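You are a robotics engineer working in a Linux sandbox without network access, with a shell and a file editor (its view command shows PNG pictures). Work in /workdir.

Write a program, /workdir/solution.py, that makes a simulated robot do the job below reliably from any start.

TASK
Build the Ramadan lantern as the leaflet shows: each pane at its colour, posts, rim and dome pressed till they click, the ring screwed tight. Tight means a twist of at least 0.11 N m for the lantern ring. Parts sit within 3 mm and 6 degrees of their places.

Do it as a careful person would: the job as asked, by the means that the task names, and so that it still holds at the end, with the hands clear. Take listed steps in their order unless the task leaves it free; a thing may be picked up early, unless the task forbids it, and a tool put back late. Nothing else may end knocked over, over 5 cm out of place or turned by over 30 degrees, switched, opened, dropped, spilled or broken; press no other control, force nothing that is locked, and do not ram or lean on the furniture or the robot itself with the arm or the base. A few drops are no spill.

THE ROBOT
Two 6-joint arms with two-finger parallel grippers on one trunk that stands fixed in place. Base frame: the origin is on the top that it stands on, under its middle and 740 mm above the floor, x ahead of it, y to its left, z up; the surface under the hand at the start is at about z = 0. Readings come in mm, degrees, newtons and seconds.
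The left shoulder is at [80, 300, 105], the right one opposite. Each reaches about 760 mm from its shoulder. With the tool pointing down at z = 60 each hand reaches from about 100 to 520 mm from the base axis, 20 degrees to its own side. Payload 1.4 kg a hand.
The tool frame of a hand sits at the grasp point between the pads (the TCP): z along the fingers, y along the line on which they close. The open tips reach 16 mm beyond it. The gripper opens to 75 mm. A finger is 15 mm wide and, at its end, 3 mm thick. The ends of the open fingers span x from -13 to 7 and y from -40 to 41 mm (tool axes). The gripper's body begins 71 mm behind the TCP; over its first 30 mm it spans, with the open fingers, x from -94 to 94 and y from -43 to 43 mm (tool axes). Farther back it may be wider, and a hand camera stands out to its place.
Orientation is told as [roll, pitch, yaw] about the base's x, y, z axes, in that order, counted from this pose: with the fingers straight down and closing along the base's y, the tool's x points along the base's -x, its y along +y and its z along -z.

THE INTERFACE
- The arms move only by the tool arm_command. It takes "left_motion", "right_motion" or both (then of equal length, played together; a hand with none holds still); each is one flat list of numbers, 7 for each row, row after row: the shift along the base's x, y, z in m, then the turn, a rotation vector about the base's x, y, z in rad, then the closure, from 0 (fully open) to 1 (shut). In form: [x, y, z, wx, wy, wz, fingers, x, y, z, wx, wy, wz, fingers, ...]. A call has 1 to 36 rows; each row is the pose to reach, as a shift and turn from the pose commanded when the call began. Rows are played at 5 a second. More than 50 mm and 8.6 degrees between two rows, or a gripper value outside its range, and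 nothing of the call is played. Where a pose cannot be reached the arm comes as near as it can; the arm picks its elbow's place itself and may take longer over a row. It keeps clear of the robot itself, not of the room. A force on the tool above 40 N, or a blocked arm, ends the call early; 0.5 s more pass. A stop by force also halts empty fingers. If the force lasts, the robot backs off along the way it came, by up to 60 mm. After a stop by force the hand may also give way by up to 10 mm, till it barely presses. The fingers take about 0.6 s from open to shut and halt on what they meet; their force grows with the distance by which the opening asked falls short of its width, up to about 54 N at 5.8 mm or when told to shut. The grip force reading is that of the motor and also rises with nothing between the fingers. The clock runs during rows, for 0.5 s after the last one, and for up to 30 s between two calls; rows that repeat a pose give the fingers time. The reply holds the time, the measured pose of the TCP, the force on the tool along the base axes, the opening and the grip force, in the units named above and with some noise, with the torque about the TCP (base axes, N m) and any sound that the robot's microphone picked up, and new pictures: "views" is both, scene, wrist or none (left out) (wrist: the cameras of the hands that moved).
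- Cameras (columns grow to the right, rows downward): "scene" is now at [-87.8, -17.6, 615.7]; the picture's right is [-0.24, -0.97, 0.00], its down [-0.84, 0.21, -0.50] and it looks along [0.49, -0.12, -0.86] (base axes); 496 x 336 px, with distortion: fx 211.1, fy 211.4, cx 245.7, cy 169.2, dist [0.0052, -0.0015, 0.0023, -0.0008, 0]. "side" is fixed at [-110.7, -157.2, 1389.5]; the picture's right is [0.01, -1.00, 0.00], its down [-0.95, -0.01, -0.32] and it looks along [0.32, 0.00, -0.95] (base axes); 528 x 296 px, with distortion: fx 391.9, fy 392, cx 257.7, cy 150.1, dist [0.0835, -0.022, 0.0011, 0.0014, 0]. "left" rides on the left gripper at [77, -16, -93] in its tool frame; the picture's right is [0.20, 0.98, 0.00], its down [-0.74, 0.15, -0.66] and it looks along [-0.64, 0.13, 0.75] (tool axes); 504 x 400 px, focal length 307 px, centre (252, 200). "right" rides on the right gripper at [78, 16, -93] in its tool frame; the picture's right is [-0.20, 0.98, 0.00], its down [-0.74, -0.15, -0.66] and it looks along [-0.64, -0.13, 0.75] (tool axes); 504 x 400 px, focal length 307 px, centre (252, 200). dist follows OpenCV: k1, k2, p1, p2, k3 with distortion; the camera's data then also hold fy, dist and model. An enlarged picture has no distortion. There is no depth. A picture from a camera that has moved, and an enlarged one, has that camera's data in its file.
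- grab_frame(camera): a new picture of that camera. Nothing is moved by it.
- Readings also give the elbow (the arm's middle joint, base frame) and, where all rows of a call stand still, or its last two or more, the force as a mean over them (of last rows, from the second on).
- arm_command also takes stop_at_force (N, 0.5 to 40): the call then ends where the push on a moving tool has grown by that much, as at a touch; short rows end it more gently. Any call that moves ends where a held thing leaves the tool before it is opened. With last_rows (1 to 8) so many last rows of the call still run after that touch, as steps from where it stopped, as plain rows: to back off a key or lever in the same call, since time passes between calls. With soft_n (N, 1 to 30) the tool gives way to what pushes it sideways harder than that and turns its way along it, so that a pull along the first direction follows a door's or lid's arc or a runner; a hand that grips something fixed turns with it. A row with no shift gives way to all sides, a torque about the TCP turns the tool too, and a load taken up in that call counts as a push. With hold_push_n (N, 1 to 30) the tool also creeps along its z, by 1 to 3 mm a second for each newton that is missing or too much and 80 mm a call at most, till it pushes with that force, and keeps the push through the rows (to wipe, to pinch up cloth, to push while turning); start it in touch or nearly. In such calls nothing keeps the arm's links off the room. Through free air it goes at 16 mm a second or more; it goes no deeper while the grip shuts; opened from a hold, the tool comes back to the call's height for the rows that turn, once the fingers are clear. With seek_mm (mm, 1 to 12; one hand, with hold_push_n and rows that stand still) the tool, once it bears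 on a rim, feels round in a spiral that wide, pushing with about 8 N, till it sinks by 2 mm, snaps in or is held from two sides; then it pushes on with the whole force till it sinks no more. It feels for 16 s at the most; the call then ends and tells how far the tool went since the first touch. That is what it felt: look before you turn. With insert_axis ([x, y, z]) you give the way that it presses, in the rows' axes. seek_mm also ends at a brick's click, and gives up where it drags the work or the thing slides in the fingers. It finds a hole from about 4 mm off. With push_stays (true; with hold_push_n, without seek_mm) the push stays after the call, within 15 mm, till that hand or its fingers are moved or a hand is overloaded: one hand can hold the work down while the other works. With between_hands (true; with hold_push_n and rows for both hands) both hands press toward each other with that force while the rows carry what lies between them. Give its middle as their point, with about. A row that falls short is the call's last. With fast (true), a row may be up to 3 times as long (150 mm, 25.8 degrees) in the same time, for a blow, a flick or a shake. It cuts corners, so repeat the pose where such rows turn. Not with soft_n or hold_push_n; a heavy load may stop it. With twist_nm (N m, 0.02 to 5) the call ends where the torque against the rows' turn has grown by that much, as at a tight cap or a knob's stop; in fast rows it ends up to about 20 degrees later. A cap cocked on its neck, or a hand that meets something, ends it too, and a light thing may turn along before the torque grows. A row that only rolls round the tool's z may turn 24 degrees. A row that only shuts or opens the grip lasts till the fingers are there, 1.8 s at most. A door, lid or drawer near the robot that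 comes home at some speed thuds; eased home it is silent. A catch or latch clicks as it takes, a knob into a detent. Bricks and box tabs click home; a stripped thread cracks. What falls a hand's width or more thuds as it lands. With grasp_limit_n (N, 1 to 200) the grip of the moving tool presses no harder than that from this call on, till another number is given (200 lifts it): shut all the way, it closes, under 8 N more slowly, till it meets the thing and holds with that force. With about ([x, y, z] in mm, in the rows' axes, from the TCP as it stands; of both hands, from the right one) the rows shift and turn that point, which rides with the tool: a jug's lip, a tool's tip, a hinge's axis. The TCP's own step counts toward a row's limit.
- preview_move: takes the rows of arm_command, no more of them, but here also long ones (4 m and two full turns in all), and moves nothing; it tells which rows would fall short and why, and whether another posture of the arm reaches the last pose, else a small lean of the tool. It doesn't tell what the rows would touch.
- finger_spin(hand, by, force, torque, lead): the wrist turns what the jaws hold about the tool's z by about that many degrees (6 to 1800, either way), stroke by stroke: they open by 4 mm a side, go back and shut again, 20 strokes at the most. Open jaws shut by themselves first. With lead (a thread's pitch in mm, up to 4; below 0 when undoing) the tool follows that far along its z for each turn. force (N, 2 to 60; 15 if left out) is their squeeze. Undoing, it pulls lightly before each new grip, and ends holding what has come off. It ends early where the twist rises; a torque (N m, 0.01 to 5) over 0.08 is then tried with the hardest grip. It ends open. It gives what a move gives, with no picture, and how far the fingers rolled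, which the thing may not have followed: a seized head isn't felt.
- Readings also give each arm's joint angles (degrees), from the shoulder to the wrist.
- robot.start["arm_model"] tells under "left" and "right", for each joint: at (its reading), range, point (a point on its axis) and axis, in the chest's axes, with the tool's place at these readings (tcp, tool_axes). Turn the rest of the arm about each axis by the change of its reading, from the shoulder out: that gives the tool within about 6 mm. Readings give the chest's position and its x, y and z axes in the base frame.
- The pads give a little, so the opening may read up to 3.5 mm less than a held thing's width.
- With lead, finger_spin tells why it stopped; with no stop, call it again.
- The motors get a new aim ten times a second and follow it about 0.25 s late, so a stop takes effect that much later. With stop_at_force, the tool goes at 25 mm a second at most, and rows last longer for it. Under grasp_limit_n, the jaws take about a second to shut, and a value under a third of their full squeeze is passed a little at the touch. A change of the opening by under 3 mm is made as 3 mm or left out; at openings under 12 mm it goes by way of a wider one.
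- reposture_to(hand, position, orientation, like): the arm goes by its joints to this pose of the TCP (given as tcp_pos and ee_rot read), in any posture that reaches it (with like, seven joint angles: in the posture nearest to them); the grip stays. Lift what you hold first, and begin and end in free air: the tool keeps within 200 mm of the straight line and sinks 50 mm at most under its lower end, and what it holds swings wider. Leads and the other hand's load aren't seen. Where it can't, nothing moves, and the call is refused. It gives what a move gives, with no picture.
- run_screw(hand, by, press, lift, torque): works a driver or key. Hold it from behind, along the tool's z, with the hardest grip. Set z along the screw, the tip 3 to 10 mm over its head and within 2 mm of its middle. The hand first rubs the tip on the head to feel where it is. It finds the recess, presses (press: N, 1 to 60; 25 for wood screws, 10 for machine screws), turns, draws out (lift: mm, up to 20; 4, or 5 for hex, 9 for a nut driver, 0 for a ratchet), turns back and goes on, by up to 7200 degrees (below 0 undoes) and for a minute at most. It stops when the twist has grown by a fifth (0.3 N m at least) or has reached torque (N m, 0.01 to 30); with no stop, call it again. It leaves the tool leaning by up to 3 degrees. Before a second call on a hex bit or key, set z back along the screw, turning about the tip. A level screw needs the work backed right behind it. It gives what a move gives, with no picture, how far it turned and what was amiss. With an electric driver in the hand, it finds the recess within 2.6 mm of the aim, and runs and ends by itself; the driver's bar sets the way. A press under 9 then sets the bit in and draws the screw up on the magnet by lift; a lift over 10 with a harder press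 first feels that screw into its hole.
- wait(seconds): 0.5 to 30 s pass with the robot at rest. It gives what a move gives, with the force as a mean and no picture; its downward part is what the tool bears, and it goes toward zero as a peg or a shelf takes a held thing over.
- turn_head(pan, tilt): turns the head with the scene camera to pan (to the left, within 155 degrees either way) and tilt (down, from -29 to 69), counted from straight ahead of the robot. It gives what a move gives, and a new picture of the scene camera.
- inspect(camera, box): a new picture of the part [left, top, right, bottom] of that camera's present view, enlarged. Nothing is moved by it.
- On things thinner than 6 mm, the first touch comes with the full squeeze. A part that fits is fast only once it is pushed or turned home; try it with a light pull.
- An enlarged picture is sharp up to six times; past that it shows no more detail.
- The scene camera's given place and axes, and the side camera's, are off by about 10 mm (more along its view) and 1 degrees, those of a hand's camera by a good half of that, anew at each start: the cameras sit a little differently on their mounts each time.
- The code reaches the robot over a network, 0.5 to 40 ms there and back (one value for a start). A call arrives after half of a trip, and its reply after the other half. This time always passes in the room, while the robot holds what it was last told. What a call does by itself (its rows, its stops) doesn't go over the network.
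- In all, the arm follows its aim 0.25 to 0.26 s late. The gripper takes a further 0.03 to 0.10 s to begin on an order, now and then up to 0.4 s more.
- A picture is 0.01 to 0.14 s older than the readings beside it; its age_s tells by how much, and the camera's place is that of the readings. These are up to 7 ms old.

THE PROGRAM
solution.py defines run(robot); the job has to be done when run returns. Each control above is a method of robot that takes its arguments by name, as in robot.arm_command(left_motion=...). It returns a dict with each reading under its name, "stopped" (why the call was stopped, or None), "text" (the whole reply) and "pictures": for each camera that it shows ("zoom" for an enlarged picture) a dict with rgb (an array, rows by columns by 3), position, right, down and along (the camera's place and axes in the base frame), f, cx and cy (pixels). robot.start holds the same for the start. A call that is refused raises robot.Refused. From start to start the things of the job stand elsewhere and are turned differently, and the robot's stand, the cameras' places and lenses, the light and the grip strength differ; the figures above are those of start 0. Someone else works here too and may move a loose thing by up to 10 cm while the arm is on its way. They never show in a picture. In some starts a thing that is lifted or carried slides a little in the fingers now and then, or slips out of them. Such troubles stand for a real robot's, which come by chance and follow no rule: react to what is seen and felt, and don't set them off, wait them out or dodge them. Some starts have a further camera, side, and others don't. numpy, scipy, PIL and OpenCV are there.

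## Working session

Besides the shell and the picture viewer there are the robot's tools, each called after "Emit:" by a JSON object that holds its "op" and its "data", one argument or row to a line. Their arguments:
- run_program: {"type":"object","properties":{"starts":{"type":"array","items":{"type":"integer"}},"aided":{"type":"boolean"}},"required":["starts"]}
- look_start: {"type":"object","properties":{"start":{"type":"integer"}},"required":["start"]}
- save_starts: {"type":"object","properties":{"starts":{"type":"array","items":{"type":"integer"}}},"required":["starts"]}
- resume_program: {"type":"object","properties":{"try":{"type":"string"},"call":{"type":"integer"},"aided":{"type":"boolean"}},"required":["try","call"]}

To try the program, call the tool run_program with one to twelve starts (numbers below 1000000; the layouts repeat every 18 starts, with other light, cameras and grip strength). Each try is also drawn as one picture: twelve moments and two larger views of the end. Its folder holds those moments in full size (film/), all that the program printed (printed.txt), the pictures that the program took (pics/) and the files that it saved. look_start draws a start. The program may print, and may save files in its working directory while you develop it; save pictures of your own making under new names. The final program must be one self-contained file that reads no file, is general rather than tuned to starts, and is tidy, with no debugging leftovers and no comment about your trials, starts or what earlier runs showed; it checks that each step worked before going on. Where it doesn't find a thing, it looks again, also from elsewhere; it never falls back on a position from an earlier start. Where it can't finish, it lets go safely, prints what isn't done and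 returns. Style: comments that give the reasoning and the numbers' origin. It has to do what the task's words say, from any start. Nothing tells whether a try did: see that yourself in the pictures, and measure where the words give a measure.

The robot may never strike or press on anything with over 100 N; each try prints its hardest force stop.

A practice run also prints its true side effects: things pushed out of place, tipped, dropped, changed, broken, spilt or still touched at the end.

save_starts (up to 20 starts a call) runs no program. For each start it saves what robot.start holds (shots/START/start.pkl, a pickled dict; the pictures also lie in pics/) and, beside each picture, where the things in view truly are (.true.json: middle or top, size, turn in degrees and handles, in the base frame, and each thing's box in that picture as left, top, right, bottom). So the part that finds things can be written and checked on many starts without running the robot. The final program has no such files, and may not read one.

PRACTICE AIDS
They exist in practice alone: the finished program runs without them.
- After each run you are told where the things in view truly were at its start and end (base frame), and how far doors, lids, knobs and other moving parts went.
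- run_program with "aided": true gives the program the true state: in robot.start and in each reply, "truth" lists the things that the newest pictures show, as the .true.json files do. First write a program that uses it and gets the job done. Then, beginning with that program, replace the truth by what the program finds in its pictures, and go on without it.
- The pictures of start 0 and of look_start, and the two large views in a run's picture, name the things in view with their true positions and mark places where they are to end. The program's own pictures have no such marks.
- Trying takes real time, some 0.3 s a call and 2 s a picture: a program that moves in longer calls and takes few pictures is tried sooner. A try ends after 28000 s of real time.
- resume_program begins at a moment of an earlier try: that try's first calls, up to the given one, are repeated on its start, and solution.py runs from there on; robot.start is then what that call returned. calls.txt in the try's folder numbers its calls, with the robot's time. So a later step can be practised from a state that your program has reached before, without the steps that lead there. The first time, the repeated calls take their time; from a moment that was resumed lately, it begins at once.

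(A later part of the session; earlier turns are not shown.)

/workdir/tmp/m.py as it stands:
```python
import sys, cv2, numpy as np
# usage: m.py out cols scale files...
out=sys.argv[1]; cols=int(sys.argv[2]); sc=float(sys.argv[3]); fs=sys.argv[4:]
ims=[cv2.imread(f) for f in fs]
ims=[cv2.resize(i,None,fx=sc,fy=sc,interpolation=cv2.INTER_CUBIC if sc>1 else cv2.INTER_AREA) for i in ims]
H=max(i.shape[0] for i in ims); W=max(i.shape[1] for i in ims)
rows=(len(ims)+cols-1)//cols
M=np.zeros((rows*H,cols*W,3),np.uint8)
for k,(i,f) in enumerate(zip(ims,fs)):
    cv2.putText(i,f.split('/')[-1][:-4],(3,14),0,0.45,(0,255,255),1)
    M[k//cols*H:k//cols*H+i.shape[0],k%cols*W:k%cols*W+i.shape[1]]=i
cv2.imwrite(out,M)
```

View /workdir/runs/053_start1039/film.png

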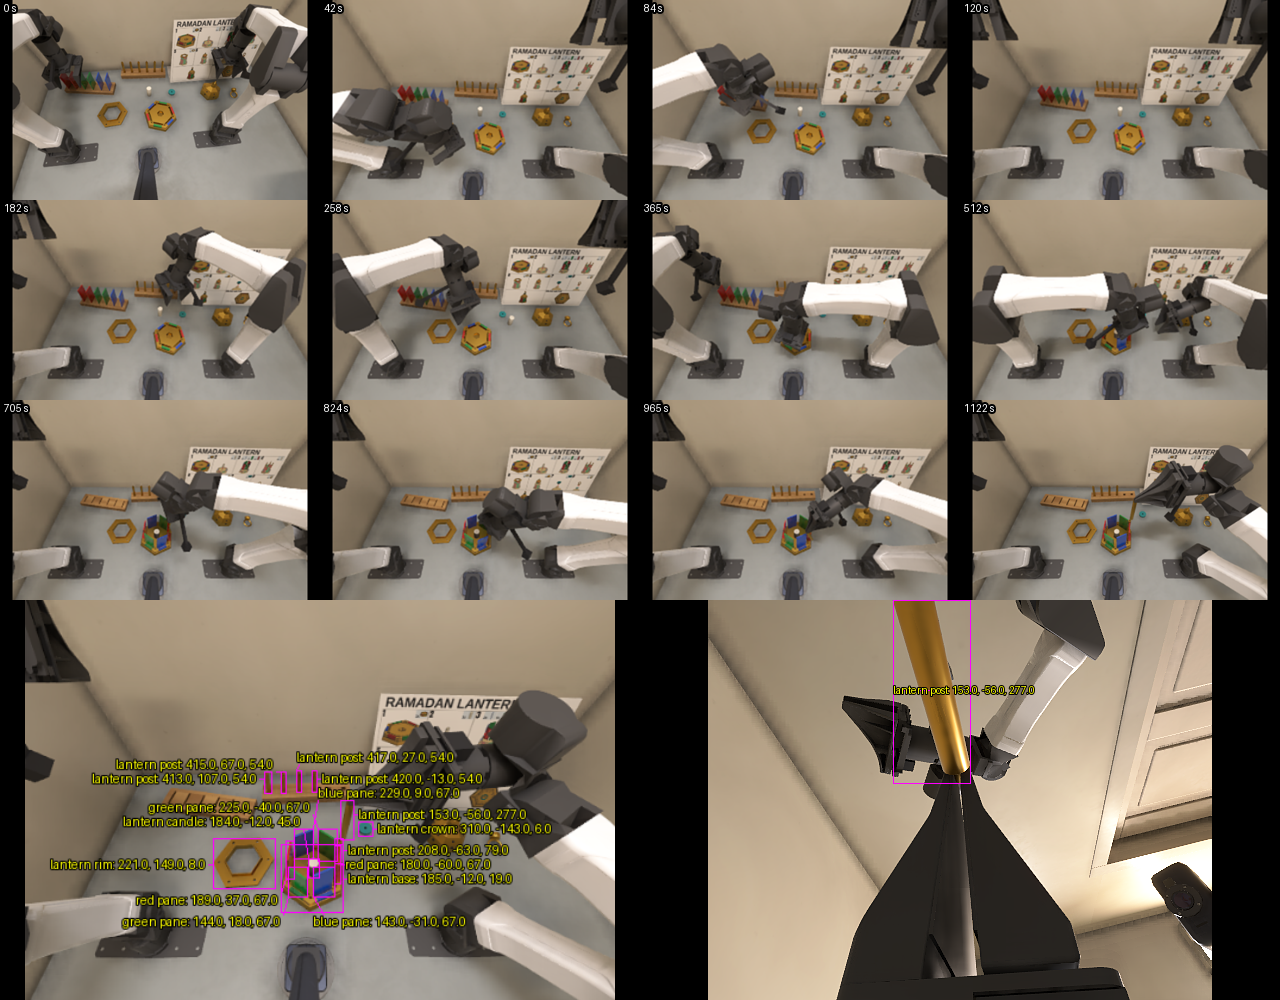

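```bash
cd /workdir; sed -n 550,660p runs/053_start1039/log.txt | cut -c1-190
```

```text
c463 ===== set_part post 0 713.80 
c464 see scene base [187.8 -9.3 0.1 0.5 0.2 174.9] [-0.19 -1.76 0.37 0.47 0.2 0.09] 0.75 266 #217@464
c465 see scene rim [223.6 151.7 -1.9 -0 0.1 34.3] [1.03 0.22 -1.91 -0.03 0.13 0.02] 0.78 230 #218@465
c466 see scene dome [298.1 -336.7 -0.6 -0.3 0.2 -29.3] [0.29 -0.43 -0.61 -0.31 0.15 0.17] 0.99 149 #219@466
c467 see scene crown [314.4 -140.2 0 0 0 -19.9] [0 0 0 0 0 0.] 0.00 0 #220@467
c468 see scene ring [303.2 -467.8 13.3 -102 -0 75.5] [-0.91 -0.09 0.45 -0.01 0.01 -0.03] 0.80 39 #221@468
c468 grasp post right [-4.4 0 107.6 180 30 180.] [37.8 21.6 83.3 49.3 -15.7 -30.] 
c470 see right post [424.8 -51.1 2.4 0 0.6 4.3] [-1.3 -2.1 -2.3 -0.3 0.5 -0.] 1.00 115 #222@470
c472 see right post [425 -49.7 3.6 0.2 1.6 4.3] [0.3 1.47 1.15 0.2 0.99 0.] 0.97 121 #223@472
c476 at grasp [1 -1.59 -0.18 0.54 0.31 -0.31] 
c477 closed 2.90 59.90 
c478 lifted 2.90 
c478 route 22.00 100 6 3 
c479 watch 0 47 [0.36 -0.11 -0.93] 1.21 1.00 
c480 lantern [0.49 0.46 1.03] [0.05 -0.34 -0.05] 0.87 144 0.08 
c481   far scene [-0.39 -1.55 -0.22] 0.91 132 
c481 held 0 [-0.09 -0.41 0.39] [0.3 -0.45 -0.17] 0.88 119 rel [36.2 62.6 44.2 -0.6 -0.2 -120.] 
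c481    #224@480
c481    #225@481
c483 lantern [0.76 0.52 0.68] [-0.03 -0.32 0.12] 0.92 130 0.08 
c484   far scene [-1.19 -1.98 -0.05] 0.87 137 
c484 held 0 [0.05 0.05 -0.05] [-0.14 -0.22 0.08] 0.79 103 rel [26.6 49.9 40.8 -0.1 -0.1 -120.] 
c484    #226@483
c484    #227@484
c486 hover 1.96 [1.46 0.56 0.54 0.04 -0.11 -0.] 
c487 peck [0 0.] -1.24 [0.48 -0.1 1.26 0.23 -0.88 -0.2] [0.6 0.1 4.1] 
c488 rub 1.60 -1.11 [2.8 1.9 0.9 0.5 -1.1 0.1] [0 0.4 3.2] 
c489 rub 3.20 -1.04 [5 3.1 1.1 0.9 -1.5 -0.2] [-0.4 -0.5 3.6] 
c492 lantern [-0.87 -0.75 0.91] [-0.01 -0.39 0.01] 0.90 133 0.08 
c493   far scene [-0.32 -1.26 -0.] 0.87 142 
c493 held 0 [0.94 0.25 -0.56] [0.2 1.97 -0.12] 0.92 130 rel [32.3 52.9 41.5 0.1 1.5 -120.1] 
c493    #228@492
c493    #229@493
c495 hover 5.82 [-0.72 -0.4 -0.32 0.03 -0.2 0.27] 
c496 lantern [0.4 0.2 1.27] [0.03 -0.22 -0.01] 0.93 124 0.10 
c497   far scene [-0.72 -1.43 0.01] 0.86 136 
c497 held 0 [-0.04 -0.01 0.06] [-0.05 0.17 0.03] 0.82 110 rel [28.4 50.1 40.4 0.2 -0 -119.8] 
c497    #230@496
c497    #231@497
c499 hover 1.44 [0.46 0.44 0.44 -0.03 -0.15 0.09] 
c500 peck [0 0.] 0.30 [0.7 1.13 0.52 0.35 -0.56 -0.06] [0 1.3 3.7] 
c501 rub 1.60 -0.34 [3 1.5 0.2 0.5 -1 -0.4] [-1.2 0.4 0.5] 
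c502 rub 3.20 1.21 [4.3 0.2 -1.1 0 -1.1 -0.4] [-0.4 -0.5 -1.2] 
c505 lantern [-1.15 0.09 1.26] [-0.05 -0.07 0.17] 0.93 126 0.10 
c506   far scene [0.38 -1.53 -0.15] 0.88 139 
c506 held 0 [0.48 0.09 -0.36] [0.2 1.34 -0.13] 0.91 124 rel [33.2 49.4 42.8 -0 1.1 -119.8] 
c506    #232@505
c506    #233@506
c508 hover 3.10 [-1.27 0.41 -1.53 -0.23 0.31 0.2] 
c509 lantern [0.7 -0.4 2.1] [-0.24 -0.21 -0.24] 0.91 126 0.11 
c510   far scene [-0.31 -1.18 -0.26] 0.84 134 
c510 held 0 [-0.52 -0.02 0.35] [-0 -0.05 -0.] 0.94 123 rel [31 50.3 38.8 -0.4 0.3 -119.6] 
c510    #234@509
c510    #235@510
c512 hover 2.66 [0.9 -0 2.4 0.3 -0.6 -0.3] 
c513 peck [2.5 0.] 5.91 [-3.7 2.4 -5.2 -0.2 0.3 0.2] [0.4 -0.7 0.4] 
c514 press 4 False [-3.5 2 0.9 -0.5 0.2 0.3] [-0.8 0.6 7.3] 2.90 
c515 press 12 False [0.3 2.4 2.9 -0.8 -0.9 0.6] [0.4 0 15.8] 2.90 
c516 lantern [-1.9 -4.9 5.1] [-0.49 -0.24 0.31] 0.91 149 0.07 
c517   far scene [1.6 3.7 -0.2] 0.90 136 
c517 held 0 [0.01 -0 0.01] [-0.06 -0.05 0.04] 0.92 120 rel [33.1 52.7 30.6 -0.8 -0.7 -119.7] 
c517    #236@516
c517    #237@517
c521 lantern [2.6 5.8 0.7] [-0.18 -0.12 -0.23] 0.90 106 0.17 
c522   far scene [-1 -2.1 -0.2] 0.84 139 
c522 held 0 [0.02 0.16 -0.09] [0.32 0.4 -0.21] 0.70 74 rel [25.5 47.7 43.6 -0.4 0.4 -119.9] 
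c522 held 3 [-0.67 -0.08 0.46] [-0.14 -1.23 0.1] 0.68 73 rel [26.9 48.7 43.5 0.2 1.8 -119.8] 
c522 held -3 [0.05 0.12 -0.09] [0.54 0.4 -0.32] 0.85 70 rel [22.5 43.4 43.7 -0.6 -2.6 -119.9] 
c522    #238@521
c522    #239@522
c524 hover 9.21 [0.77 -0.01 -0.46 0.08 -0.13 0.19] 
c525 lantern [-0.86 -0.74 1.29] [-0.06 -0.19 0.21] 0.90 131 0.08 
c526   far scene [-0.13 -1.4 -0.2] 0.84 136 
c526 held 0 [0.81 0.09 -0.56] [-0.27 0.52 0.17] 0.77 113 rel [29.7 53.2 40.1 0.4 0.3 -120.1] 
c526 held 3 [0.07 -0.06 -0.02] [-0.61 0.05 0.4] 0.76 113 rel [32 56 40.2 0.8 2.9 -120.] 
c526 held -3 [0.9 0.12 -0.37] [0.17 0.92 -0.08] 0.80 107 rel [26.7 49.7 40 -0.1 -2.3 -120.2] 
c526    #240@525
c526    #241@526
c528 hover 3.66 [0.61 -0.72 1.1 0.28 -0.31 -0.26] 
c529 lantern [0.72 0.15 1.25] [-0.14 -0.15 -0.23] 0.91 118 0.12 
c530   far scene [-0.8 -1.52 -0.01] 0.88 138 
c530 held 0 [0.11 -0.05 -0.16] [-0.15 0.63 0.09] 0.80 109 rel [26.4 52.3 42.7 0.5 0.3 -120.1] 
c530    #242@529
c530    #243@530
c532 hover 2.20 [-0.15 0 -0.16 0.01 -0.04 -0.15] 
c533 peck [-1.2 2.2] -0.78 [0.75 -1.42 0.76 0.12 -0.56 0.2] [-0.6 0.9 4.2] 
c534 rub 1.60 -0.86 [2.8 -0.6 0.6 0.3 -0.8 0.] [-1.1 1.1 4.5] 
c535 rub 3.20 -0.54 [3.9 0.7 0.4 0.6 -1 -0.1] [-1 -0.6 1.4] 
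c538 lantern [-0.58 0.01 1.17] [-0.25 -0.18 0.01] 0.91 119 0.13 
c539   far scene [-0.27 -1.52 -0.15] 0.89 144 
c539 held 0 [0.13 0.02 -0.16] [0.22 1.27 -0.13] 0.92 101 rel [27.6 47.2 42 -0.4 1.2 -120.] 
c539    #244@538
c539    #245@539
c541 hover 1.35 [-1.93 -0.88 -0.45 0.09 0.21 -0.29] 
c542 peck [-1.3 -2.2] 5.17 [0.4 0.5 -5.2 -0 0.1 0.4] [-0.2 0.6 0.6] 
c543 press 4 False [1.8 0.9 2 -0.1 -0.7 0.8] [0.7 0.5 6.6] 2.90 
c544 press 12 False [5.3 1.2 3.9 -0.1 -2 1.2] [0.7 -0.2 15.4] 2.90 
c545 lantern [-1.6 -5.3 4.8] [-0.39 -0.28 0.3] 0.90 133 0.10 
c546   far scene [1.3 3.7 -0.4] 0.84 133 
c546 held 0 [0.21 0.04 -0.13] [-0.26 0.45 0.17] 0.95 126 rel [29.7 49.9 30.8 0.1 -1.6 -119.1] 
c546    #246@545
c546    #247@546
c547 press 18 False [-1.2 -0.5 -2.1 -0.3 -1.9 1.1] [-0.6 1.3 17.4] 2.90 
c549 TROUBLE post the post finds no way into its place pecks:1872 < <genexpr>:2245 < set_post:2245 < set_part:2574 < guarded:2695 
c549 ===== set_part post 1 825.90 
c551 see scene base [187.1 -9.1 2.8 0.2 0.5 175.1] [2.2 3.6 -2.1 0.6 0.7 -0.] 0.69 194 #248@551
c552 see scene rim [223.6 151.7 -2 -0 0.1 34.3] [1.07 0.22 -1.97 -0.05 0.11 0.02] 0.78 232 #249@552
c553 see scene dome [298.1 -336.2 0 0 0 -29.5] [0 0 0 0 0 -0.] 0.00 0 #250@553
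c554 see scene crown [314.4 -140.2 0 0 0 -19.9] [0 0 0 0 0 0.] 0.00 0 #251@554
c555 see scene ring [303.9 -467 13.3 -102 0 75.5] [0 0 0 0 0 0.] 0.00 0 #252@555
c555 route 22.00 100 1 3 
```

```bash
cd /workdir; cat dev/skills.py
```

```text
# ---------------------------------------------------------------- taking a thing

FINGERTIPS = (4, 0, TIP)        # the spot of a leaning hand that bears on what is under it


class Hold:
    """Ways to take a thing: tool poses on it, what each costs, the opening to come with and its width there.

    bear is how far below the grasp to aim where the fingertips are to rest on a shoulder of the part, and
    lead is the length of the straight way up to the grasp."""

    def __init__(self, poses, costs, opening, width, bear=0.0, lead=40.0):
        self.poses, self.costs = poses.reshape(-1, 4, 4), np.broadcast_to(costs, poses.shape[:-2]).ravel()
        self.opening, self.width, self.bear, self.lead = opening, width, bear, lead


def held_at(point, tilt, pad=(2, 0, 8)):
    """Tool poses that point along a part's x, tilted so far, and have this point of it on this spot of the pads."""
    return shifted(*point) @ ry(-np.asarray(tilt, float)) @ DOWN @ shifted(*-np.array(pad, float))


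def on_axis(height, tilts, inset=4.0):
    """Grasps on a round part with the fingertips' low corners at about this height, and its axis so far in from them."""
    return held_at((0, 0, height + inset * np.tan(np.radians(tilts))), tilts, (7 - inset, 0, TIP))


def ease(arm, poses, opening, ignore):
    """How comfortably the empty arm takes each of these tool poses: joint range to spare plus room.

    Other things being equal, the wrist is best left unrolled, and the arm away from where it has balked."""
    postures = ik(arm.hand, poses)
    spare = arm.margin(postures)
    score = np.full(spare.shape, -np.inf)
    if np.any(spare > 2):
        room = clearance(arm, postures[spare > 2], opening, ignore, loaded=False, alone=True, enough=12.0)
        score[spare > 2] = np.where(room > 0, np.minimum(spare[spare > 2], 14) + room, -np.inf)
    balks = np.sum(np.linalg.norm(postures[..., None, :] - arm.balked, axis=-1) < 15, -1)
    return score - 0.03 * np.abs(postures[..., 5]) - 10 * balks


def approach(T, distance):
    """The tool pose so far before a grasp: between straight up and straight back along the fingers."""
    away = np.asarray(Z - 0.6 * T[..., :3, 2])
    out = np.array(T)
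    out[..., :3, 3] += distance * away / np.linalg.norm(away, axis=-1, keepdims=True)
    return out


def ease_at(arm, poses, opening, ignore, height=30.0):
    """The same for a whole visit to each of these grasps: coming up to it, and moving straight up or down there."""
    score = ease(arm, poses, opening, ignore)
    for others_too in (approach(poses, 40), shifted(z=height) @ poses):
        open_yet = np.isfinite(score)
        score[open_yet] = np.minimum(score[open_yet], ease(arm, others_too[open_yet], opening, ignore))
    return score


Grasp = collections.namedtuple('Grasp', 'score arm hold tool pose', defaults=[None] * 4)


def choose_grasp(arms, part, holds, goals, hover):
    """The way to take a part with which both taking it and setting it down at one of the goals (if any) are easiest.

    It names the arm (None if no grasp will do), the hold, the tool's pose on the part and the part's pose, turned to suit."""
    best = Grasp(-np.inf)
    for arm, hold in itertools.product(arms, holds):
        score = ease_at(arm, (part.T @ part.alike)[:, None] @ hold.poses, hold.opening, [part]) - hold.costs
        usable = np.isfinite(score).any(0)
        if usable.any() and goals is not None:
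            score[:, usable] += ease_at(arm, goals[:, None] @ hold.poses[usable], hold.opening, [part], hover).max(0)
        i, j = np.unravel_index(np.argmax(score), score.shape)
        if score[i, j] > best.score:
            best = Grasp(score[i, j], arm, hold, hold.poses[j], part.T @ part.alike[i])
    return best


def take(arm, part, hold, grasp, **doubt):
    """Come up to a part, looking at it on the way, and close on it."""
    # A part in a holder is held to its place but may lean; on the table it is the other way round.
    doubt = {'shift': (4, 4, 2), 'tilt': (2, 2, 3)} if part.holder else doubt
    note('grasp', part.name, arm.hand, grasp, ik(arm.hand, part.T @ grasp))
    arm.closure = 1 - hold.opening / FULL_OPENING
    arm.travel(approach(part.T @ grasp, hold.lead))
    if not see(arm, part, search=14, **doubt):
        raise Trouble('the %s is not where it was' % part.name)
    part.maybe_upset = True
    arm.line(approach(part.T @ grasp, 14))
    see(arm, part, search=0, **doubt)
    if hold.bear:
        arm.settle(shifted(z=9) @ part.T @ grasp, (2, 0, TIP))
        arm.line(shifted(z=-hold.bear) @ part.T @ grasp, step=3, touching=True)
    else:
        arm.settle(part.T @ grasp, (2, 0, 8), 1.5, 2)
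    off = sixes(inv(arm.T) @ part.T @ grasp)
    note('at grasp', off)
    arm.fingers(0)
    note('closed', arm.width, DBG['last'][arm.hand + '_gripper_force'])
    lean = math.degrees(math.asin(grasp[2, 1])) * part.round
    if not max(hold.width - 5.0, 1.0) < arm.width < hold.width + 2.5 + 0.3 * abs(lean):
        arm.fingers(hold.opening)
        arm.line(approach(arm.T, hold.lead))
        raise Trouble('the fingers missed the %s' % part.name)
    part.taken_from = (part.holder, part.seat)
    part.holder, part.seat, part.clicked, arm.manner, arm.planned = None, None, False, hold, grasp
    # The pads have centred the part between them and turned it flat against them.
    arm.hold(part, small(off * [1, 0, 1, 0, 1, 0]) @ inv(grasp))
    if abs(lean) > 1 and arm.other.station is PARKED:
        see_lean(arm)


def see_lean(arm):
    """Lift a round part that was taken askew, and see how far the pads have turned it flat."""
    part = arm.held
    arm.line(shifted(z=8) @ arm.T)
    view, pads = arm.cell.look(arm.hand, apply(part.T, part.points), 22), arm.T @ shifted(2, 0, 8)
    flat = np.cross(part.T[:3, 2], unit(part.T[:3, 2] - pads[:3, 1] * (part.T[:3, 2] @ pads[:3, 1])))
    fits = [fit([view], part.model, pose(turn(share * flat), pads[:3, 3]) @ shifted(*-pads[:3, 3]) @ part.T,
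                1.5, 2.5, 3, pads, others(arm.cell, part)) for share in (1.0, 0.66, 0.33, 0.0)]
    found = max(fits, key=lambda body: body.share * body.count)
    note('lean', [(round(b.share, 2), b.count) for b in fits], found.T, view=view, items=[(part.model, found.T)])
    part.T = found.T
    arm.hold(part, inv(arm.T) @ part.T)


def grab(cell, part, holds, goals, hover, arms=None):
    """Take and lift a part so that it can be set down at one of the goals. Returns the arm, or None if no grasp will do."""
    if cell.hand_with(part):
        return cell.hand_with(part)
    arms, whole = arms or cell.arms.values(), part.holder or part
    choice = choose_grasp(arms, part, holds, goals, hover)
    if whole is part or whole.slack:
        if not look_over(choice.arm or cell.nearest_arm(part), whole):
            raise Trouble('the %s is not where it was' % whole.name)
        choice = choose_grasp(arms, part, holds, goals, hover)
    if choice.arm:
        part.T = choice.pose
        take(choice.arm, part, choice.hold, choice.tool)
        choice.arm.line(shifted(z=30) @ choice.arm.T)
        note('lifted', choice.arm.width)
    return choice.arm


def pass_on(giver, goals, hover):
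    """Hold a part upright in the air, where the other hand takes it in the usual way. Returns that hand's arm."""
    def choice_at(posture):
        giver.station, giver.held, part.T = posture, None, fk(giver.hand, posture) @ giver.grip
        return choose_grasp([taker], part, [part.hold], goals, hover)

    part, taker, chance = giver.held, giver.other, np.random.default_rng(0)
    taker.park()
    poses = shifted(*chance.uniform((170, -250, 90), (400, 250, 240), (2000, 3)).T) @ rz(chance.uniform(0, 360, 2000))
    postures = ik(giver.hand, poses @ inv(giver.grip))
    postures = postures[giver.margin(postures) > 12]
    postures = postures[clearance(giver, postures) > 20][:40] if len(postures) else postures
    try:
        best = max(postures, key=lambda posture: choice_at(posture).score, default=None)
        if best is None or not choice_at(best).arm:
            part.poor_giver = giver
            raise Trouble('the %s cannot be passed to the other hand' % part.name)
        giver.held = part
        giver.travel(best, parking=True)
        choice = choice_at(giver.joints)
        if not choice.arm:
            raise Trouble('the other hand cannot get at the %s' % part.name)
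        part.T = choice.pose
        take(taker, part, choice.hold, choice.tool, shift=6, tilt=(3, 3, 3))
    finally:
        giver.station, giver.held = PARKED, None if taker.held else part
    giver.fingers(giver.width + 16)
    giver.line(giver.T @ shifted(z=-40))
    giver.park()
    return taker


def easiest(arm, goals, hover):
    """Of the poses that would all do for the held part, the one that the arm reaches best."""
    # Where room is scarce, a grasp that is a millimetre off may seem to lack it; then the planned one decides.
    for grasp, opening in ((inv(arm.grip), arm.width + 10), (arm.planned, arm.manner.opening)):
        score = ease_at(arm, goals @ grasp, opening, [arm.held], hover)
        if np.isfinite(score).any():
            return np.argmax(score)
    raise Trouble('the %s cannot be brought to its place as it is held' % arm.held.name)


def let_go(arm, gap=14.0, away=35.0):
    """Open the fingers by so much and draw them away."""
    part, arm.held = arm.held, None
    arm.fingers(min(arm.width + gap, FULL_OPENING))
    arm.line(approach(arm.T, away))
    return part


# ---------------------------------------------------------------- bringing a part into the lantern

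def lantern_body(cell, without=None):
    """The base with what is built into it. Panes and candle stand loosely, so nothing is measured by them."""
    model, parts = list(cell.base.model), [part for part in cell.parts_in(cell.base) if part is not without]
    for part in parts:
        for q in part.model:
            colour = 'gold' if q.colour == 'brass' else q.colour
            model.append(Piece(colour, q.points, q.normal, q.rough or colour in COLOURS + ('wax', 'white')).placed(part.seat))
    # Were each fit drawn to the last one, what the pictures leave open would drift from look to look.
    body = Body(model, level(cell.base.anchor), (3, 3, 2), (0.6, 0.6, 1.2), blockers=others(cell, cell.base, *parts))
    return body.begin_at(cell.base.T)


def facing(camera, target):
    return angle(target - camera[:3, 3], camera[:3, :3] @ (0, -0.2, 1)) < 25


def watch(arm, target):
    """See to it that a second camera has this spot in view, past the lantern and across the holding hand's own view.

    That is the head's or the other hand's where they are, if they will do; else the other hand goes to a better place."""
    cell, other = arm.cell, arm.other
    choices = np.vstack([other.joints, other.joints, viewpoints(other, target, (190, 330), 1200, 80, (15, 75), False)])
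    blockers = others(cell, arm.held) + arm_blockers(arm.hand, arm.joints, arm.width)
    spots, own = target + np.vstack([circle(7, 2, 6), circle(7, 18, 6)]), unit((target - cell.camera(arm.hand)[:3, 3])[:2])
    cameras = other.camera(choices)
    cameras[0] = cell.camera('scene')
    sight = target - cameras[:, :3, 3]
    sight /= np.linalg.norm(sight, axis=1, keepdims=True)
    score = np.abs(sight[:, 0] * own[1] - sight[:, 1] * own[0]) - np.abs(sight[:, 2] + 0.5) \
        - 0.003 * np.linalg.norm(choices - other.joints, axis=1) + 0.02 * arms_apart(other, choices, 40.0)
    score[:2] += 0.5, 0.3 if facing(cameras[1], target) else -9
    shortlist = np.union1d(np.argsort(-score)[:60], [0, 1])
    shown = np.array([1 - hidden(T[:3, 3], spots, blockers).mean() for T in cameras[shortlist]])
    for best in shortlist[np.argsort(-score[shortlist] - 2.5 * shown)[:3]]:
        note('watch', best, len(choices), sight[best], score[best], shown[list(shortlist).index(best)])
        with contextlib.suppress(Trouble):
            return best < 2 or other.travel(choices[best], parking=True)


def measure(arm, part, search=0.0):
    """See the part and the lantern in the same pictures, so that no error of the arm comes between them.

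    One camera tells little of a slide along its line of sight, so all three look. Returns the part's fit."""
    cell = arm.cell
    lantern = lantern_body(cell, part)
    around = apply(cell.base.T, np.vstack([q.points for q in lantern.model if not q.rough]))
    points = np.vstack([apply(part.T, part.points), around[around[:, 2] > part.T[2, 3] - 125]])
    near = cell.look(arm.hand, points, 8 + search)
    fit_together([(near, lantern, None)], 8)
    note('lantern', lantern.x[:3], np.degrees(lantern.x[3:]), lantern.share, lantern.count, np.trace(lantern.cov[:2, :2]))
    sure, views = lantern.good(0.3, 30), []
    if sure:
        cell.put(cell.base, lantern.T, np.trace(lantern.cov[:2, :2]) < 1.0)
    for name in ['scene'] + [arm.other.hand] * facing(cell.camera(arm.other.hand), points.mean(0)):
        far, seen = cell.look(name, points, 8 + search), lantern_body(cell, part)
        fit_together([(far, seen, None)], 8)
        note('  far', name, seen.x[:3], seen.share, seen.count)
        if seen.good(0.5, 50):
            views.append((far, seen.T))
    if not sure and not views:
        note('  ', view=near, items=[(lantern.model, lantern.T, lantern.blockers)])
        raise Trouble('the lantern is not where it was')
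    # A part that has slid in the fingers may also have swung about the pads, and the ring may have spun on its stud.
    tries, pads, loose = [], arm.T @ shifted(2, 0, 8), 2.0 if search else 1.0
    turns = [a for a in (3, 6, 9, 13, 18, 24, 31) if a <= 6 + 2 * search] if part is arm.held else (20, 40, 60, 80) * part.spins
    for swing in sorted([0, *turns, *np.negative(turns)], key=abs):
        lantern = lantern_body(cell, part)
        if part is arm.held:
            body = Body(part.model, pads @ ry(swing) @ inv(pads) @ part.T, loose * np.array([1.3, 0.4, 1.3]),
                        loose * np.array([0.5, 1.3, 0.5]), pads, others(cell, part))
        else:
            body = Body(part.model, part.T @ rz(swing), (loose, loose, 3), (1.5, 1.5, 6), blockers=others(cell, part))
        sights = [(near, lantern, None), (near, body, None)]
        for far, seen in views:     # the other cameras' places are fitted too, as far as what they see tells them
            mount = Body(lantern.model, lantern.T, 4, 0.8).begin_at(lantern.T @ inv(seen) @ lantern.T)
            sights += [(far, lantern, mount), (far, body, mount)]
        fit_together(sights, search)
        tries.append((body.share * body.count * math.exp(-abs(swing) / (40 * loose) * (part is arm.held)), body, lantern))
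        body.sights = sights  # DBG
        note('held', swing, body.x[:3], np.degrees(body.x[3:]), body.share, body.count, 'rel', inv(lantern.T) @ body.T)
        if body.good(0.78 if part is arm.held else 0.6):
            break
    _, body, lantern = max(tries, key=lambda entry: entry[0])
    views = [v for v, _, m in body.sights[2::2] if not v.place(m.motion @ v.T)]  # DBG
    cell.put(cell.base, lantern.T, False)
    for v in [near] + views: note('  ', view=v, items=[(part.model, body.T, others(cell, part)), (lantern.model, lantern.T, lantern.blockers)])
    if body.good(0.3) and part is arm.held:
        part.T, arm.grip = body.T, inv(arm.T) @ body.T
    return body


def tool_for(arm, place):
    """The tool pose that has the held part at this pose on the base."""
    return arm.cell.base.T @ place @ inv(arm.grip)


def offset(arm, place):
    """Shift (mm) and turn (degrees) of the held part from this pose on the base."""
    return sixes(inv(arm.cell.base.T @ place) @ arm.T @ arm.grip)


def see_held(arm, search=0.0):
    """Measure how the held part lies over the lantern; where that is unclear, search farther for it."""
    if not measure(arm, arm.held, search).good(0.55) and not measure(arm, arm.held, search + 7).good(0.4):
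        raise Trouble('the %s is not seen in the hand' % arm.held.name)


def bring(arm, place):
    """Carry the held part to this pose on the base, and see how it lies in the hand."""
    cell = arm.cell
    cell.put(cell.base, level(cell.base.anchor))
    arm.travel(tool_for(arm, place))
    watch(arm, apply(cell.base.T @ place, (0, 0, 0)))
    see_held(arm, 6)


def hover(arm, place, point=(0, 0, 0)):
    """Bring this point of the held part to where it is at this pose on the base, going by fresh pictures."""
    arm.line(tool_for(arm, place))
    for _ in range(3):
        see_held(arm)
        miss = norm(apply(arm.held.T, point) - apply(arm.cell.base.T @ place, point))
        arm.settle(tool_for(arm, place), apply(arm.grip, point), tries=2)
        note('hover', miss, offset(arm, place))
        if miss < 3.0:
            break


# Where to try next (mm) when a part bears on the edge of its opening.
NUDGES = [(0, 0), (0, 0)] + [tuple(p[:2]) for p in circle(2.5, 0, 3)]


def pecks(arm, entry, point=(0, 0, 0), depth=4.5, likely=1.5):
    """Lower the held part into an opening, which it meets at the pose entry; where it bears, rub it round lightly.

    Yields each time that the part seems to have sunk in by likely mm, and goes on trying for as long as it is
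    asked to. The pictures tell heights to about 3 mm only, so it is for the caller to find out."""
    def sunk():
        return (apply(arm.cell.base.T @ entry, point) - apply(arm.held.T, point))[2]

    for nudge in NUDGES:
        there = shifted(*nudge) @ entry
        hover(arm, shifted(z=3) @ there, point)
        for radius in (0, 1.6, 3.2):
            way = [*circle(radius, -depth, 8), (radius, 0, -depth)] * (radius > 0) + [(0, 0, -depth)]
            arm.line(*[tool_for(arm, shifted(*p) @ there) for p in way], step=2, touching=True)
            note('rub' if radius else 'peck', radius or nudge, sunk(), offset(arm, entry), arm.force)
            if (reached := sunk()) > likely:
                yield
            if reached > likely + 2 or sunk() > depth + 1:
                break
        arm.line(shifted(z=max(4 + sunk(), 2)) @ arm.T, step=3, touching=True)
    raise Trouble('the %s finds no way into its place' % arm.held.name)


def downward(arm, force, point=(0, 0, 0)):
    """The joint torques that push this point of the held part, or of the empty tool, straight down with so many newtons."""
    return arm.torques(np.r_[-force * Z, 0, 0, 0], apply(arm.grip, point) if arm.held else point)


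def press(arm, seat, forces, point=(0, 0, 0)):
    """Press the held part straight down at this point of it, harder and harder, until it clicks.

    With nothing under it the soft arm would dive by 2 to 4 mm for each newton, and a post that stands on the tip
    of its pin would shoot out of the fingers. So the first push is light, and before a hard one the part has to be
    seen close over its seat."""
    def seated():
        off = offset(arm, seat)
        return norm(off[:2]) < 5 and -4 < off[2] < (3.2 if force > 14 else 5.6)

    for force in (4, *forces):
        if force > 14 or force > 4 and not seated():        # the hand may have slid while the part has stayed
            measure(arm, arm.held)
        if force > 4 and not seated():
            break
        arm.line(shifted(z=-max(offset(arm, seat)[2], 0) - 1) @ arm.T, step=1, push=downward(arm, force, point), touching=True)
        note('press', force, arm.held.clicked, offset(arm, seat), arm.force, arm.width)
        if arm.held.clicked:
            break
    # Some push is left on, or the arm's spring-back might pull the part off again.
    arm.relax(push=downward(arm, 2.5 * (offset(arm, seat)[2] > -8), point))
    return arm.held.clicked


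def lower(arm, seat, beyond):
    """Let a loosely fitting part down to its seat; the command goes so far beyond it. Tells whether it got there."""
    arm.line(tool_for(arm, shifted(z=-beyond) @ seat), step=2, touching=True)
    note('lowered', offset(arm, seat), arm.force)
    return offset(arm, seat)[2] < 5.5


def check_seat(arm, part, search=0.0):
    """See whether a part that is not held sits at the seat that it was brought to, and note that or where else it is.

    Tells whether it was seen."""
    cell, seat = arm.cell, part.seat
    part.holder, part.T = None, cell.base.T @ seat
    found = measure(arm, part, search)
    off = sixes(inv(cell.base.T @ seat) @ found.T)
    note('LEFT', part.name, off, found.share, found.count)
    if found.good(0.3) and norm(off[:3] * (1, 1, 0.7)) < 4.5 and norm(off[3:5]) < 6 and (part.clicked or not part.clicks):
        cell.set_in(part, cell.base, seat @ rz(off[5] * part.spins))
    elif found.good(0.5):
        part.T = found.T
    return found.good(0.5) or part.holder is cell.base


def confirm(arm, part):
    check_seat(arm, part)
    if part.holder is None:
        fault = 'has not clicked' if part.clicks and not part.clicked else 'is not seen in its place'
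        raise Trouble('the %s %s' % (part.name, fault))


def leave(arm, gap):
    """Let go of the part and see that it sits in its place."""
    confirm(arm, let_go(arm, gap))
```

```bash
cd /workdir/runs/053_start1039; python3 ../../tmp/m.py /workdir/tmp/a.jpg 4 0.75 v230.jpg v231.jpg v236.jpg v237.jpg v244.jpg v245.jpg v246.jpg v247.jpg; sed -n 660,1040p log.txt | grep -E 'peck|rub|press|TROUBLE|=====|TEXT|route|watch|grasp' | cut -c1-170
```

```text
c555 route 22.00 100 1 3 
c556 watch 0 48 [0.36 -0.1 -0.93] 1.12 1.00 
c568 peck [0 0.] -2.57 [0.3 0.4 2 -0.9 -0.2 0.1] [1.5 0.1 5.6] 
c569 rub 1.60 -1.71 [2.4 -0.3 1.5 -0.9 -0.7 0.1] [-1.4 -0.1 1.9] 
c570 rub 3.20 6.57 [-2.8 2.8 -6.6 0.2 0.6 0.1] [-1.1 -1 -1.3] 
c571 press 4 False [-2.5 1.7 1.1 -0.2 0.5 0.1] [0 1.2 8.4] 2.90 
c572 press 12 False [-0.81 -1.03 1.65 -0.82 0.13 0.16] [-0.9 1.9 15.4] 2.90 
c575 press 18 False [2.7 1.7 -0.6 -1.5 -1.1 0.3] [-0.9 2.4 19.5] 2.90 
c590 peck [0 0.] 4.21 [0.1 1.1 -4.1 0.2 0.1 0.] [0.2 1.2 0.7] 
c591 press 4 False [-2.4 0.2 1.3 0 0.4 -0.3] [0.5 0.8 5.] 2.90 
c592 press 12 False [-2.9 -2.2 2.1 -0.6 0.4 -0.4] [-0.6 1.3 13.] 2.90 
c601 peck [2.5 0.] 4.85 [1.7 1.6 -4.8 0 0.1 -0.2] [0.4 0.2 0.8] 
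c602 press 4 False [2.1 0.6 1.5 -0.4 -0.1 0.] [0.4 0.9 7.3] 2.90 
c603 press 12 False [4 -1.8 2.2 -1.1 -0.8 0.1] [0.4 1.8 14.9] 2.90 
c606 press 18 False [-0 -1.5 2 -1.5 1.1 0.4] [-0.8 0.9 19.7] 2.90 
c616 peck [-1.2 2.2] 6.02 [-0.4 1.5 -5 0.2 -0.1 0.4] [0.5 -0.9 -0.3] 
c617 press 4 False [1.3 0.4 2 0 -0.3 0.4] [0.7 -1.1 7.1] 2.90 
c618 press 12 False [3.3 -2.2 2.8 -0.5 -0.6 0.6] [0.9 -0.6 15.] 2.90 
c621 press 18 False [3.3 -1 1.4 -0.7 -0.7 0.9] [-0.3 1.6 20.3] 2.90 
c637 peck [-1.3 -2.2] 4.66 [1.4 -0.3 -3.8 0.4 -0.2 -0.1] [-0.5 -1.6 1.5] 
c638 press 4 False [2.9 -0.8 1.5 0.4 -0.5 -0.1] [-0.4 -0.1 7.7] 2.90 
c639 press 12 False [5.2 -2.8 2.1 0.1 -1 -0.] [-2.2 1.4 13.8] 2.90 
c642 press 18 False [9.5 -5.4 1.5 -0.1 -2.1 0.1] [-1.7 2 19.1] 2.90 
c644 TROUBLE post the post finds no way into its place pecks:1872 < <genexpr>:2245 < set_post:2245 < set_part:2574 < guarded:2695 
c644 ===== set_part post 2 934.40 
c650 route 22.00 100 12 3 
c651 watch 0 60 [0.36 -0.1 -0.93] 1.17 1.00 
c667 peck [0 0.] 5.99 [-1.4 4.6 -5.2 0.9 0.2 -0.1] [0.2 0 0.9] 
c668 press 4 False [0.5 4.4 0.7 1.1 -0.3 -0.3] [1 -0.4 5.8] 2.90 
c669 press 12 False [2.5 2.3 1.6 0.9 -0.7 -0.4] [-0.1 1.8 11.8] 2.90 
c672 press 18 False [3.2 1.1 -2.9 0.9 -0.2 -0.7] [-0.6 3.1 16.8] 2.90 
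c688 peck [0 0.] 4.41 [-0.8 2.1 -4.7 0.7 -0.2 -0.] [-0.4 -0.5 1.1] 
c689 press 4 False [-0.7 2.5 -0 1.1 -0.5 -0.2] [0.7 0.4 4.8] 2.90 
c690 press 12 False [0.24 -0.25 0.12 0.62 -0.73 -0.17] [-0.7 0.3 11.9] 2.90 
c693 press 18 False [1.49 -0.19 -1.55 0.72 -0.84 -0.28] [0.1 3.1 18.1] 2.90 
c709 peck [2.5 0.] 7.33 [2.6 5.1 -5.5 1 -0.1 0.1] [-0.1 -1 0.7] 
c710 press 4 False [3.4 3.6 0.7 1.1 -0 0.] [0.9 -0.5 6.] 2.90 
c711 press 12 False [5.7 1.8 1.4 0.8 -0.3 0.1] [-0.3 1.2 14.] 2.90 
c725 peck [-1.2 2.2] 5.82 [-2.6 1.4 -5.3 0.4 -0.2 -0.2] [0.2 -0.9 1.1] 
c726 press 4 False [-2 1.1 0.5 0.8 -0.7 -0.5] [-0.5 0.8 5.5] 2.90 
c727 press 12 False [-1.39 -0.63 0.31 1.09 -0.98 -0.73] [0.1 0.1 13.4] 2.90 
c737 peck [-1.3 -2.2] 7.15 [0.1 -0.8 -6.5 1 0.2 0.] [-0.5 0.2 0.3] 
c738 press 4 False [1.62 -1.4 -0.18 1.31 -0.61 0.11] [-1.2 1 5.3] 2.90 
c739 press 12 False [2.6 -3.3 -0.5 1.4 -1.3 0.1] [-0.8 0 13.3] 2.90 
c742 press 18 False [0.2 -2.9 -1.7 0.7 -1.3 0.2] [-0.7 1.3 18.5] 2.90 
c744 TROUBLE post the post finds no way into its place pecks:1872 < <genexpr>:2245 < set_post:2245 < set_part:2574 < guarded:2695 
c744 ===== set_part post 3 1037.60 
c750 route 22.00 100 19 4 
c751 watch 0 133 [0.36 -0.1 -0.93] 1.23 1.00 
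c763 peck [0 0.] 1.21 [2.1 -2.2 0.3 -0.6 -0.5 0.3] [-0.4 0 3.3] 
c764 rub 1.60 -0.09 [1.42 -1.5 -1.06 -0.49 -0.33 0.36] [-0.9 -0.5 -1.3] 
c765 rub 3.20 4.56 [0.3 -1.7 -4.8 0.2 0.1 0.] [-1.7 -0.5 -0.8] 
c766 press 4 False [0.3 -4.1 -0.3 0.2 -0 -0.1] [-0.4 0.4 5.8] 2.90 
c767 press 12 False [1.6 -7.1 0.9 -0.7 -0.5 0.1] [-0.6 1.5 13.] 2.90 
c785 peck [0 0.] -0.22 [1.4 -3.6 1.4 -0.2 -0.2 0.3] [-0.3 -0.5 0.2] 
c786 rub 1.60 -0.60 [0.63 -1.71 -0.63 -0.49 0.1 0.37] [-0.8 -0.3 0.7] 
c787 rub 3.20 -0.72 [0.9 -2.5 0.7 -0.4 -0.1 0.1] [-1.5 1.4 0.5] 
c799 TROUBLE post the right arm cannot follow a straight line there line:1030 < settle:1038 < hover:1842 < pecks:1862 < <genexpr>:2245 < set_post:2245 < set_part:2574 
c799 ===== set_part post 4 1103.70 
c800 TROUBLE post the right arm cannot reach its goal travel:1001 < put_down:2037 < set_aside:2047 < recover:1959 
c800 ===== set_part post 5 1106.70 
c806 TROUBLE post the right arm cannot reach its goal travel:1001 < bring:1831 < set_post:2244 < set_part:2574 < guarded:2695 
c806 ===== set_part post 6 1108.90 
c812 TROUBLE post the right arm cannot reach its goal travel:1001 < bring:1831 < set_post:2244 < set_part:2574 < guarded:2695 
c812 ===== set_part post 7 1111.80 
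c818 TROUBLE post the right arm cannot reach its goal travel:1001 < bring:1831 < set_post:2244 < set_part:2574 < guarded:2695 
```

View /workdir/tmp/a.jpg

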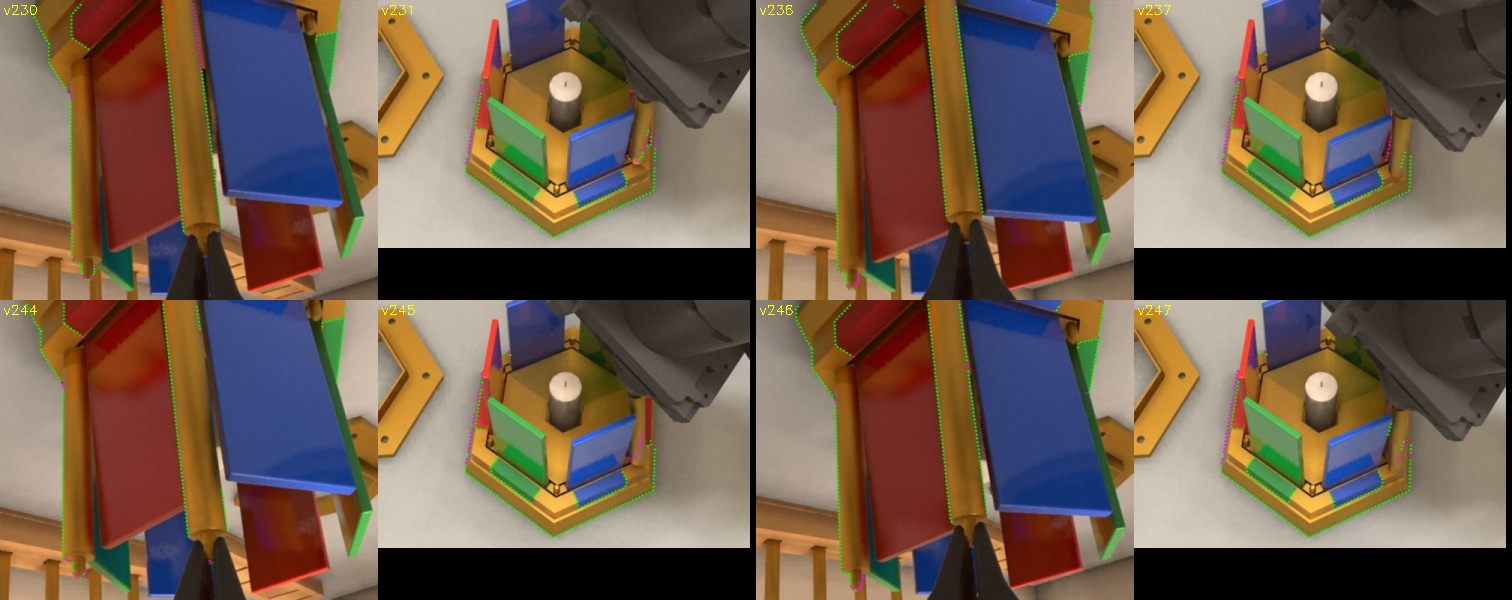

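```bash
cd /workdir/runs/053_start1039; python3 - <<'E'
import cv2, numpy as np
ims=[]
for n in (231,235,237,245,247):
    im=cv2.imread('v%03d.jpg'%n); h,w=im.shape[:2]
    ims.append(cv2.resize(im[int(.25*h):int(.9*h), int(.58*w):int(.82*w)],None,fx=2.6,fy=2.6,interpolation=cv2.INTER_CUBIC))
cv2.imwrite('/workdir/tmp/a.jpg',np.hstack(ims))
E
sed -n 474,550p log.txt | grep -E 'peck|rub|press|TROUBLE|=====|TEXT|route|watch|grasp|LEFT|held' | cut -c1-170; sed -n 985,1014p log.txt | cut -c1-170; sed -n '785,800p' joints.txt | head -0; awk '$1>=783 && $1<=800' joints.txt | cut -d' ' -f1,8-13,15
```

```text
c407 ===== set_part post 0 632.90 
c412 ===== pull post rack 0 632.90 
c417 grasp post rack right [-7 20 53.7 180 50 180.] [48.6 28.3 95.1 20.9 -36.6 -39.5] 
c417 route 22.00 100 9 4 
c422 at grasp [0.71 0.09 0.7 0.08 0.02 -0.2] 
c427 route 22.00 100 4 3 
c429 grasp post right [-4.4 0 107.6 180 30 180.] [32.8 16.6 90.2 46.2 -13.5 -25.3] 
c437 at grasp [2.1 -0.9 0.5 -0 0.4 -0.1] 
c440 watch 0 84 [0.45 -0.12 -0.89] 1.16 0.67 
c442 held 0 [-1.53 -0.25 0.7] [0.72 0.02 -0.43] 0.94 118 rel [-36 65.7 44.5 -1.3 0.6 -150.1] 
c445 held 0 [-0.04 0.04 0.09] [-0.02 0.1 0.01] 0.86 61 rel [-27.9 51.7 39.5 -0.5 0.4 -149.9] 
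c449 held 0 [0.2 0.01 -0.07] [0.05 0.51 -0.03] 0.98 61 rel [-27.2 45 45.2 0.9 -0.2 -150.4] 
c453 held 0 [-0.1 -0.01 0.11] [-0.24 -0.32 0.14] 0.83 55 rel [-29.2 49.8 37.9 0.1 -0.1 -150.] 
c456 peck [0 0.] 4.00 [0.2 -0.6 -4.1 -0.3 -0.2 -0.3] [0 1.5 0.3] 
c457 press 4 False [0.82 -0.53 1.86 -0.15 -0.81 -0.19] [0 0 5.6] 2.90 
c458   TEXT ['heard: snap'] 
c458 press 12 True [3.7 1.1 2.8 0 -1.8 -0.2] [1.6 1.4 13.6] 2.90 
c463 held 0 [-0.07 -0.83 -0.77] [0.36 0.19 0.46] 0.89 58 rel [-29.6 48.4 30.3 0.4 0.2 -149.4] 
c463 LEFT post [1.47 -0.3 -0.05 0.37 0.18 0.56] 0.89 58 
c463 ===== set_part post 0 713.80 
c780 hover 3.83 [0.49 -0.65 0.85 -0.66 -0.28 -0.01] 
c781 lantern [0.08 1.97 0.99] [-0.33 -0.5 -0.2] 0.91 61 3.41 
c782   far scene [1.2 3.8 -0.6] 0.84 165 
c782 held 0 [0.29 -0.01 0.6] [-0 0.26 -0.1] 0.87 117 rel [27.6 48.1 41.6 -0.9 -0 -75.3] 
c782    #345@781
c782    #346@782
c784 hover 1.13 [0.17 -1.24 0.05 0.2 -0.11 0.07] 
c785 peck [0 0.] -0.22 [1.4 -3.6 1.4 -0.2 -0.2 0.3] [-0.3 -0.5 0.2] 
c786 rub 1.60 -0.60 [0.63 -1.71 -0.63 -0.49 0.1 0.37] [-0.8 -0.3 0.7] 
c787 rub 3.20 -0.72 [0.9 -2.5 0.7 -0.4 -0.1 0.1] [-1.5 1.4 0.5] 
c790 lantern [-0.26 1.04 1.34] [-0.27 -0.45 -0.06] 0.91 51 5.34 
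c791   far scene [1.2 3.9 -0.6] 0.85 156 
c791 held 0 [0.69 -0.01 0.75] [0 1.01 0.33] 0.82 132 rel [34.6 54.8 40.4 0.6 1 -74.8] 
c791    #347@790
c791    #348@791
c793 hover 7.19 [1.1 -4.1 5.4 -1 -0.2 -0.1] 
c794 lantern [-0.6 2.6 0.5] [-0.34 -0.45 -0.16] 0.92 58 3.38 
c795   far scene [1.1 3.8 -0.6] 0.84 170 
c795 held 0 [0.3 -0.05 0.02] [0.01 0.16 -0.1] 0.89 106 rel [27 46.7 46.5 -1.1 -0.1 -75.2] 
c795    #349@794
c795    #350@795
c797 hover 6.95 [1.6 -4.1 7.4 -0.4 -0.3 0.3] 
c798 lantern [-1.09 -0.16 1.4] [-0.08 -0.36 0.17] 0.88 60 3.47 
c799   far scene [1.2 3.9 -0.6] 0.83 167 
c799 held 0 [0.53 -0.06 0.38] [0.01 0.75 0.14] 0.76 111 rel [27.9 51.5 46.3 -0.3 0.2 -74.9] 
c799 held 3 [0.37 -0.15 1.23] [0.04 -0.39 0.36] 0.79 115 rel [27.5 53.6 46.5 -0.1 2.1 -75.] 
c799    #351@798
c799    #352@799
c799 TROUBLE post the right arm cannot follow a straight line there line:1030 < settle:1038 < hover:1842 < pecks:1862 < <genexpr>:2245 < set_post:2245 < set_part:2574 
c799 ===== set_part post 4 1103.70 
783 27.4 -38.3 173.5 -47.3 72.1 -3.1 2.9
784 27.2 -36.5 173.7 -50.7 72.7 -3.8 2.9
785 27.8 -34.6 174.0 -52.7 72.8 -3.2 2.9
786 27.3 -35.7 173.9 -50.9 72.7 -2.6 2.9
787 27.6 -35.7 174.0 -51.5 72.4 -3.2 2.9
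788 27.4 -38.0 173.9 -49.0 72.5 -3.1 2.9
789 28.4 -40.8 173.9 -45.5 72.0 -2.6 2.9
792 28.1 -35.9 173.9 -54.9 71.6 -6.5 2.9
793 28.0 -37.3 174.1 -53.2 71.8 -4.9 2.9
796 26.8 -35.4 173.9 -55.3 73.0 -6.8 2.9
797 27.4 -35.9 174.0 -56.1 72.8 -7.2 2.9
800 26.9 -42.7 169.1 -44.9 73.0 -7.7 2.9
```

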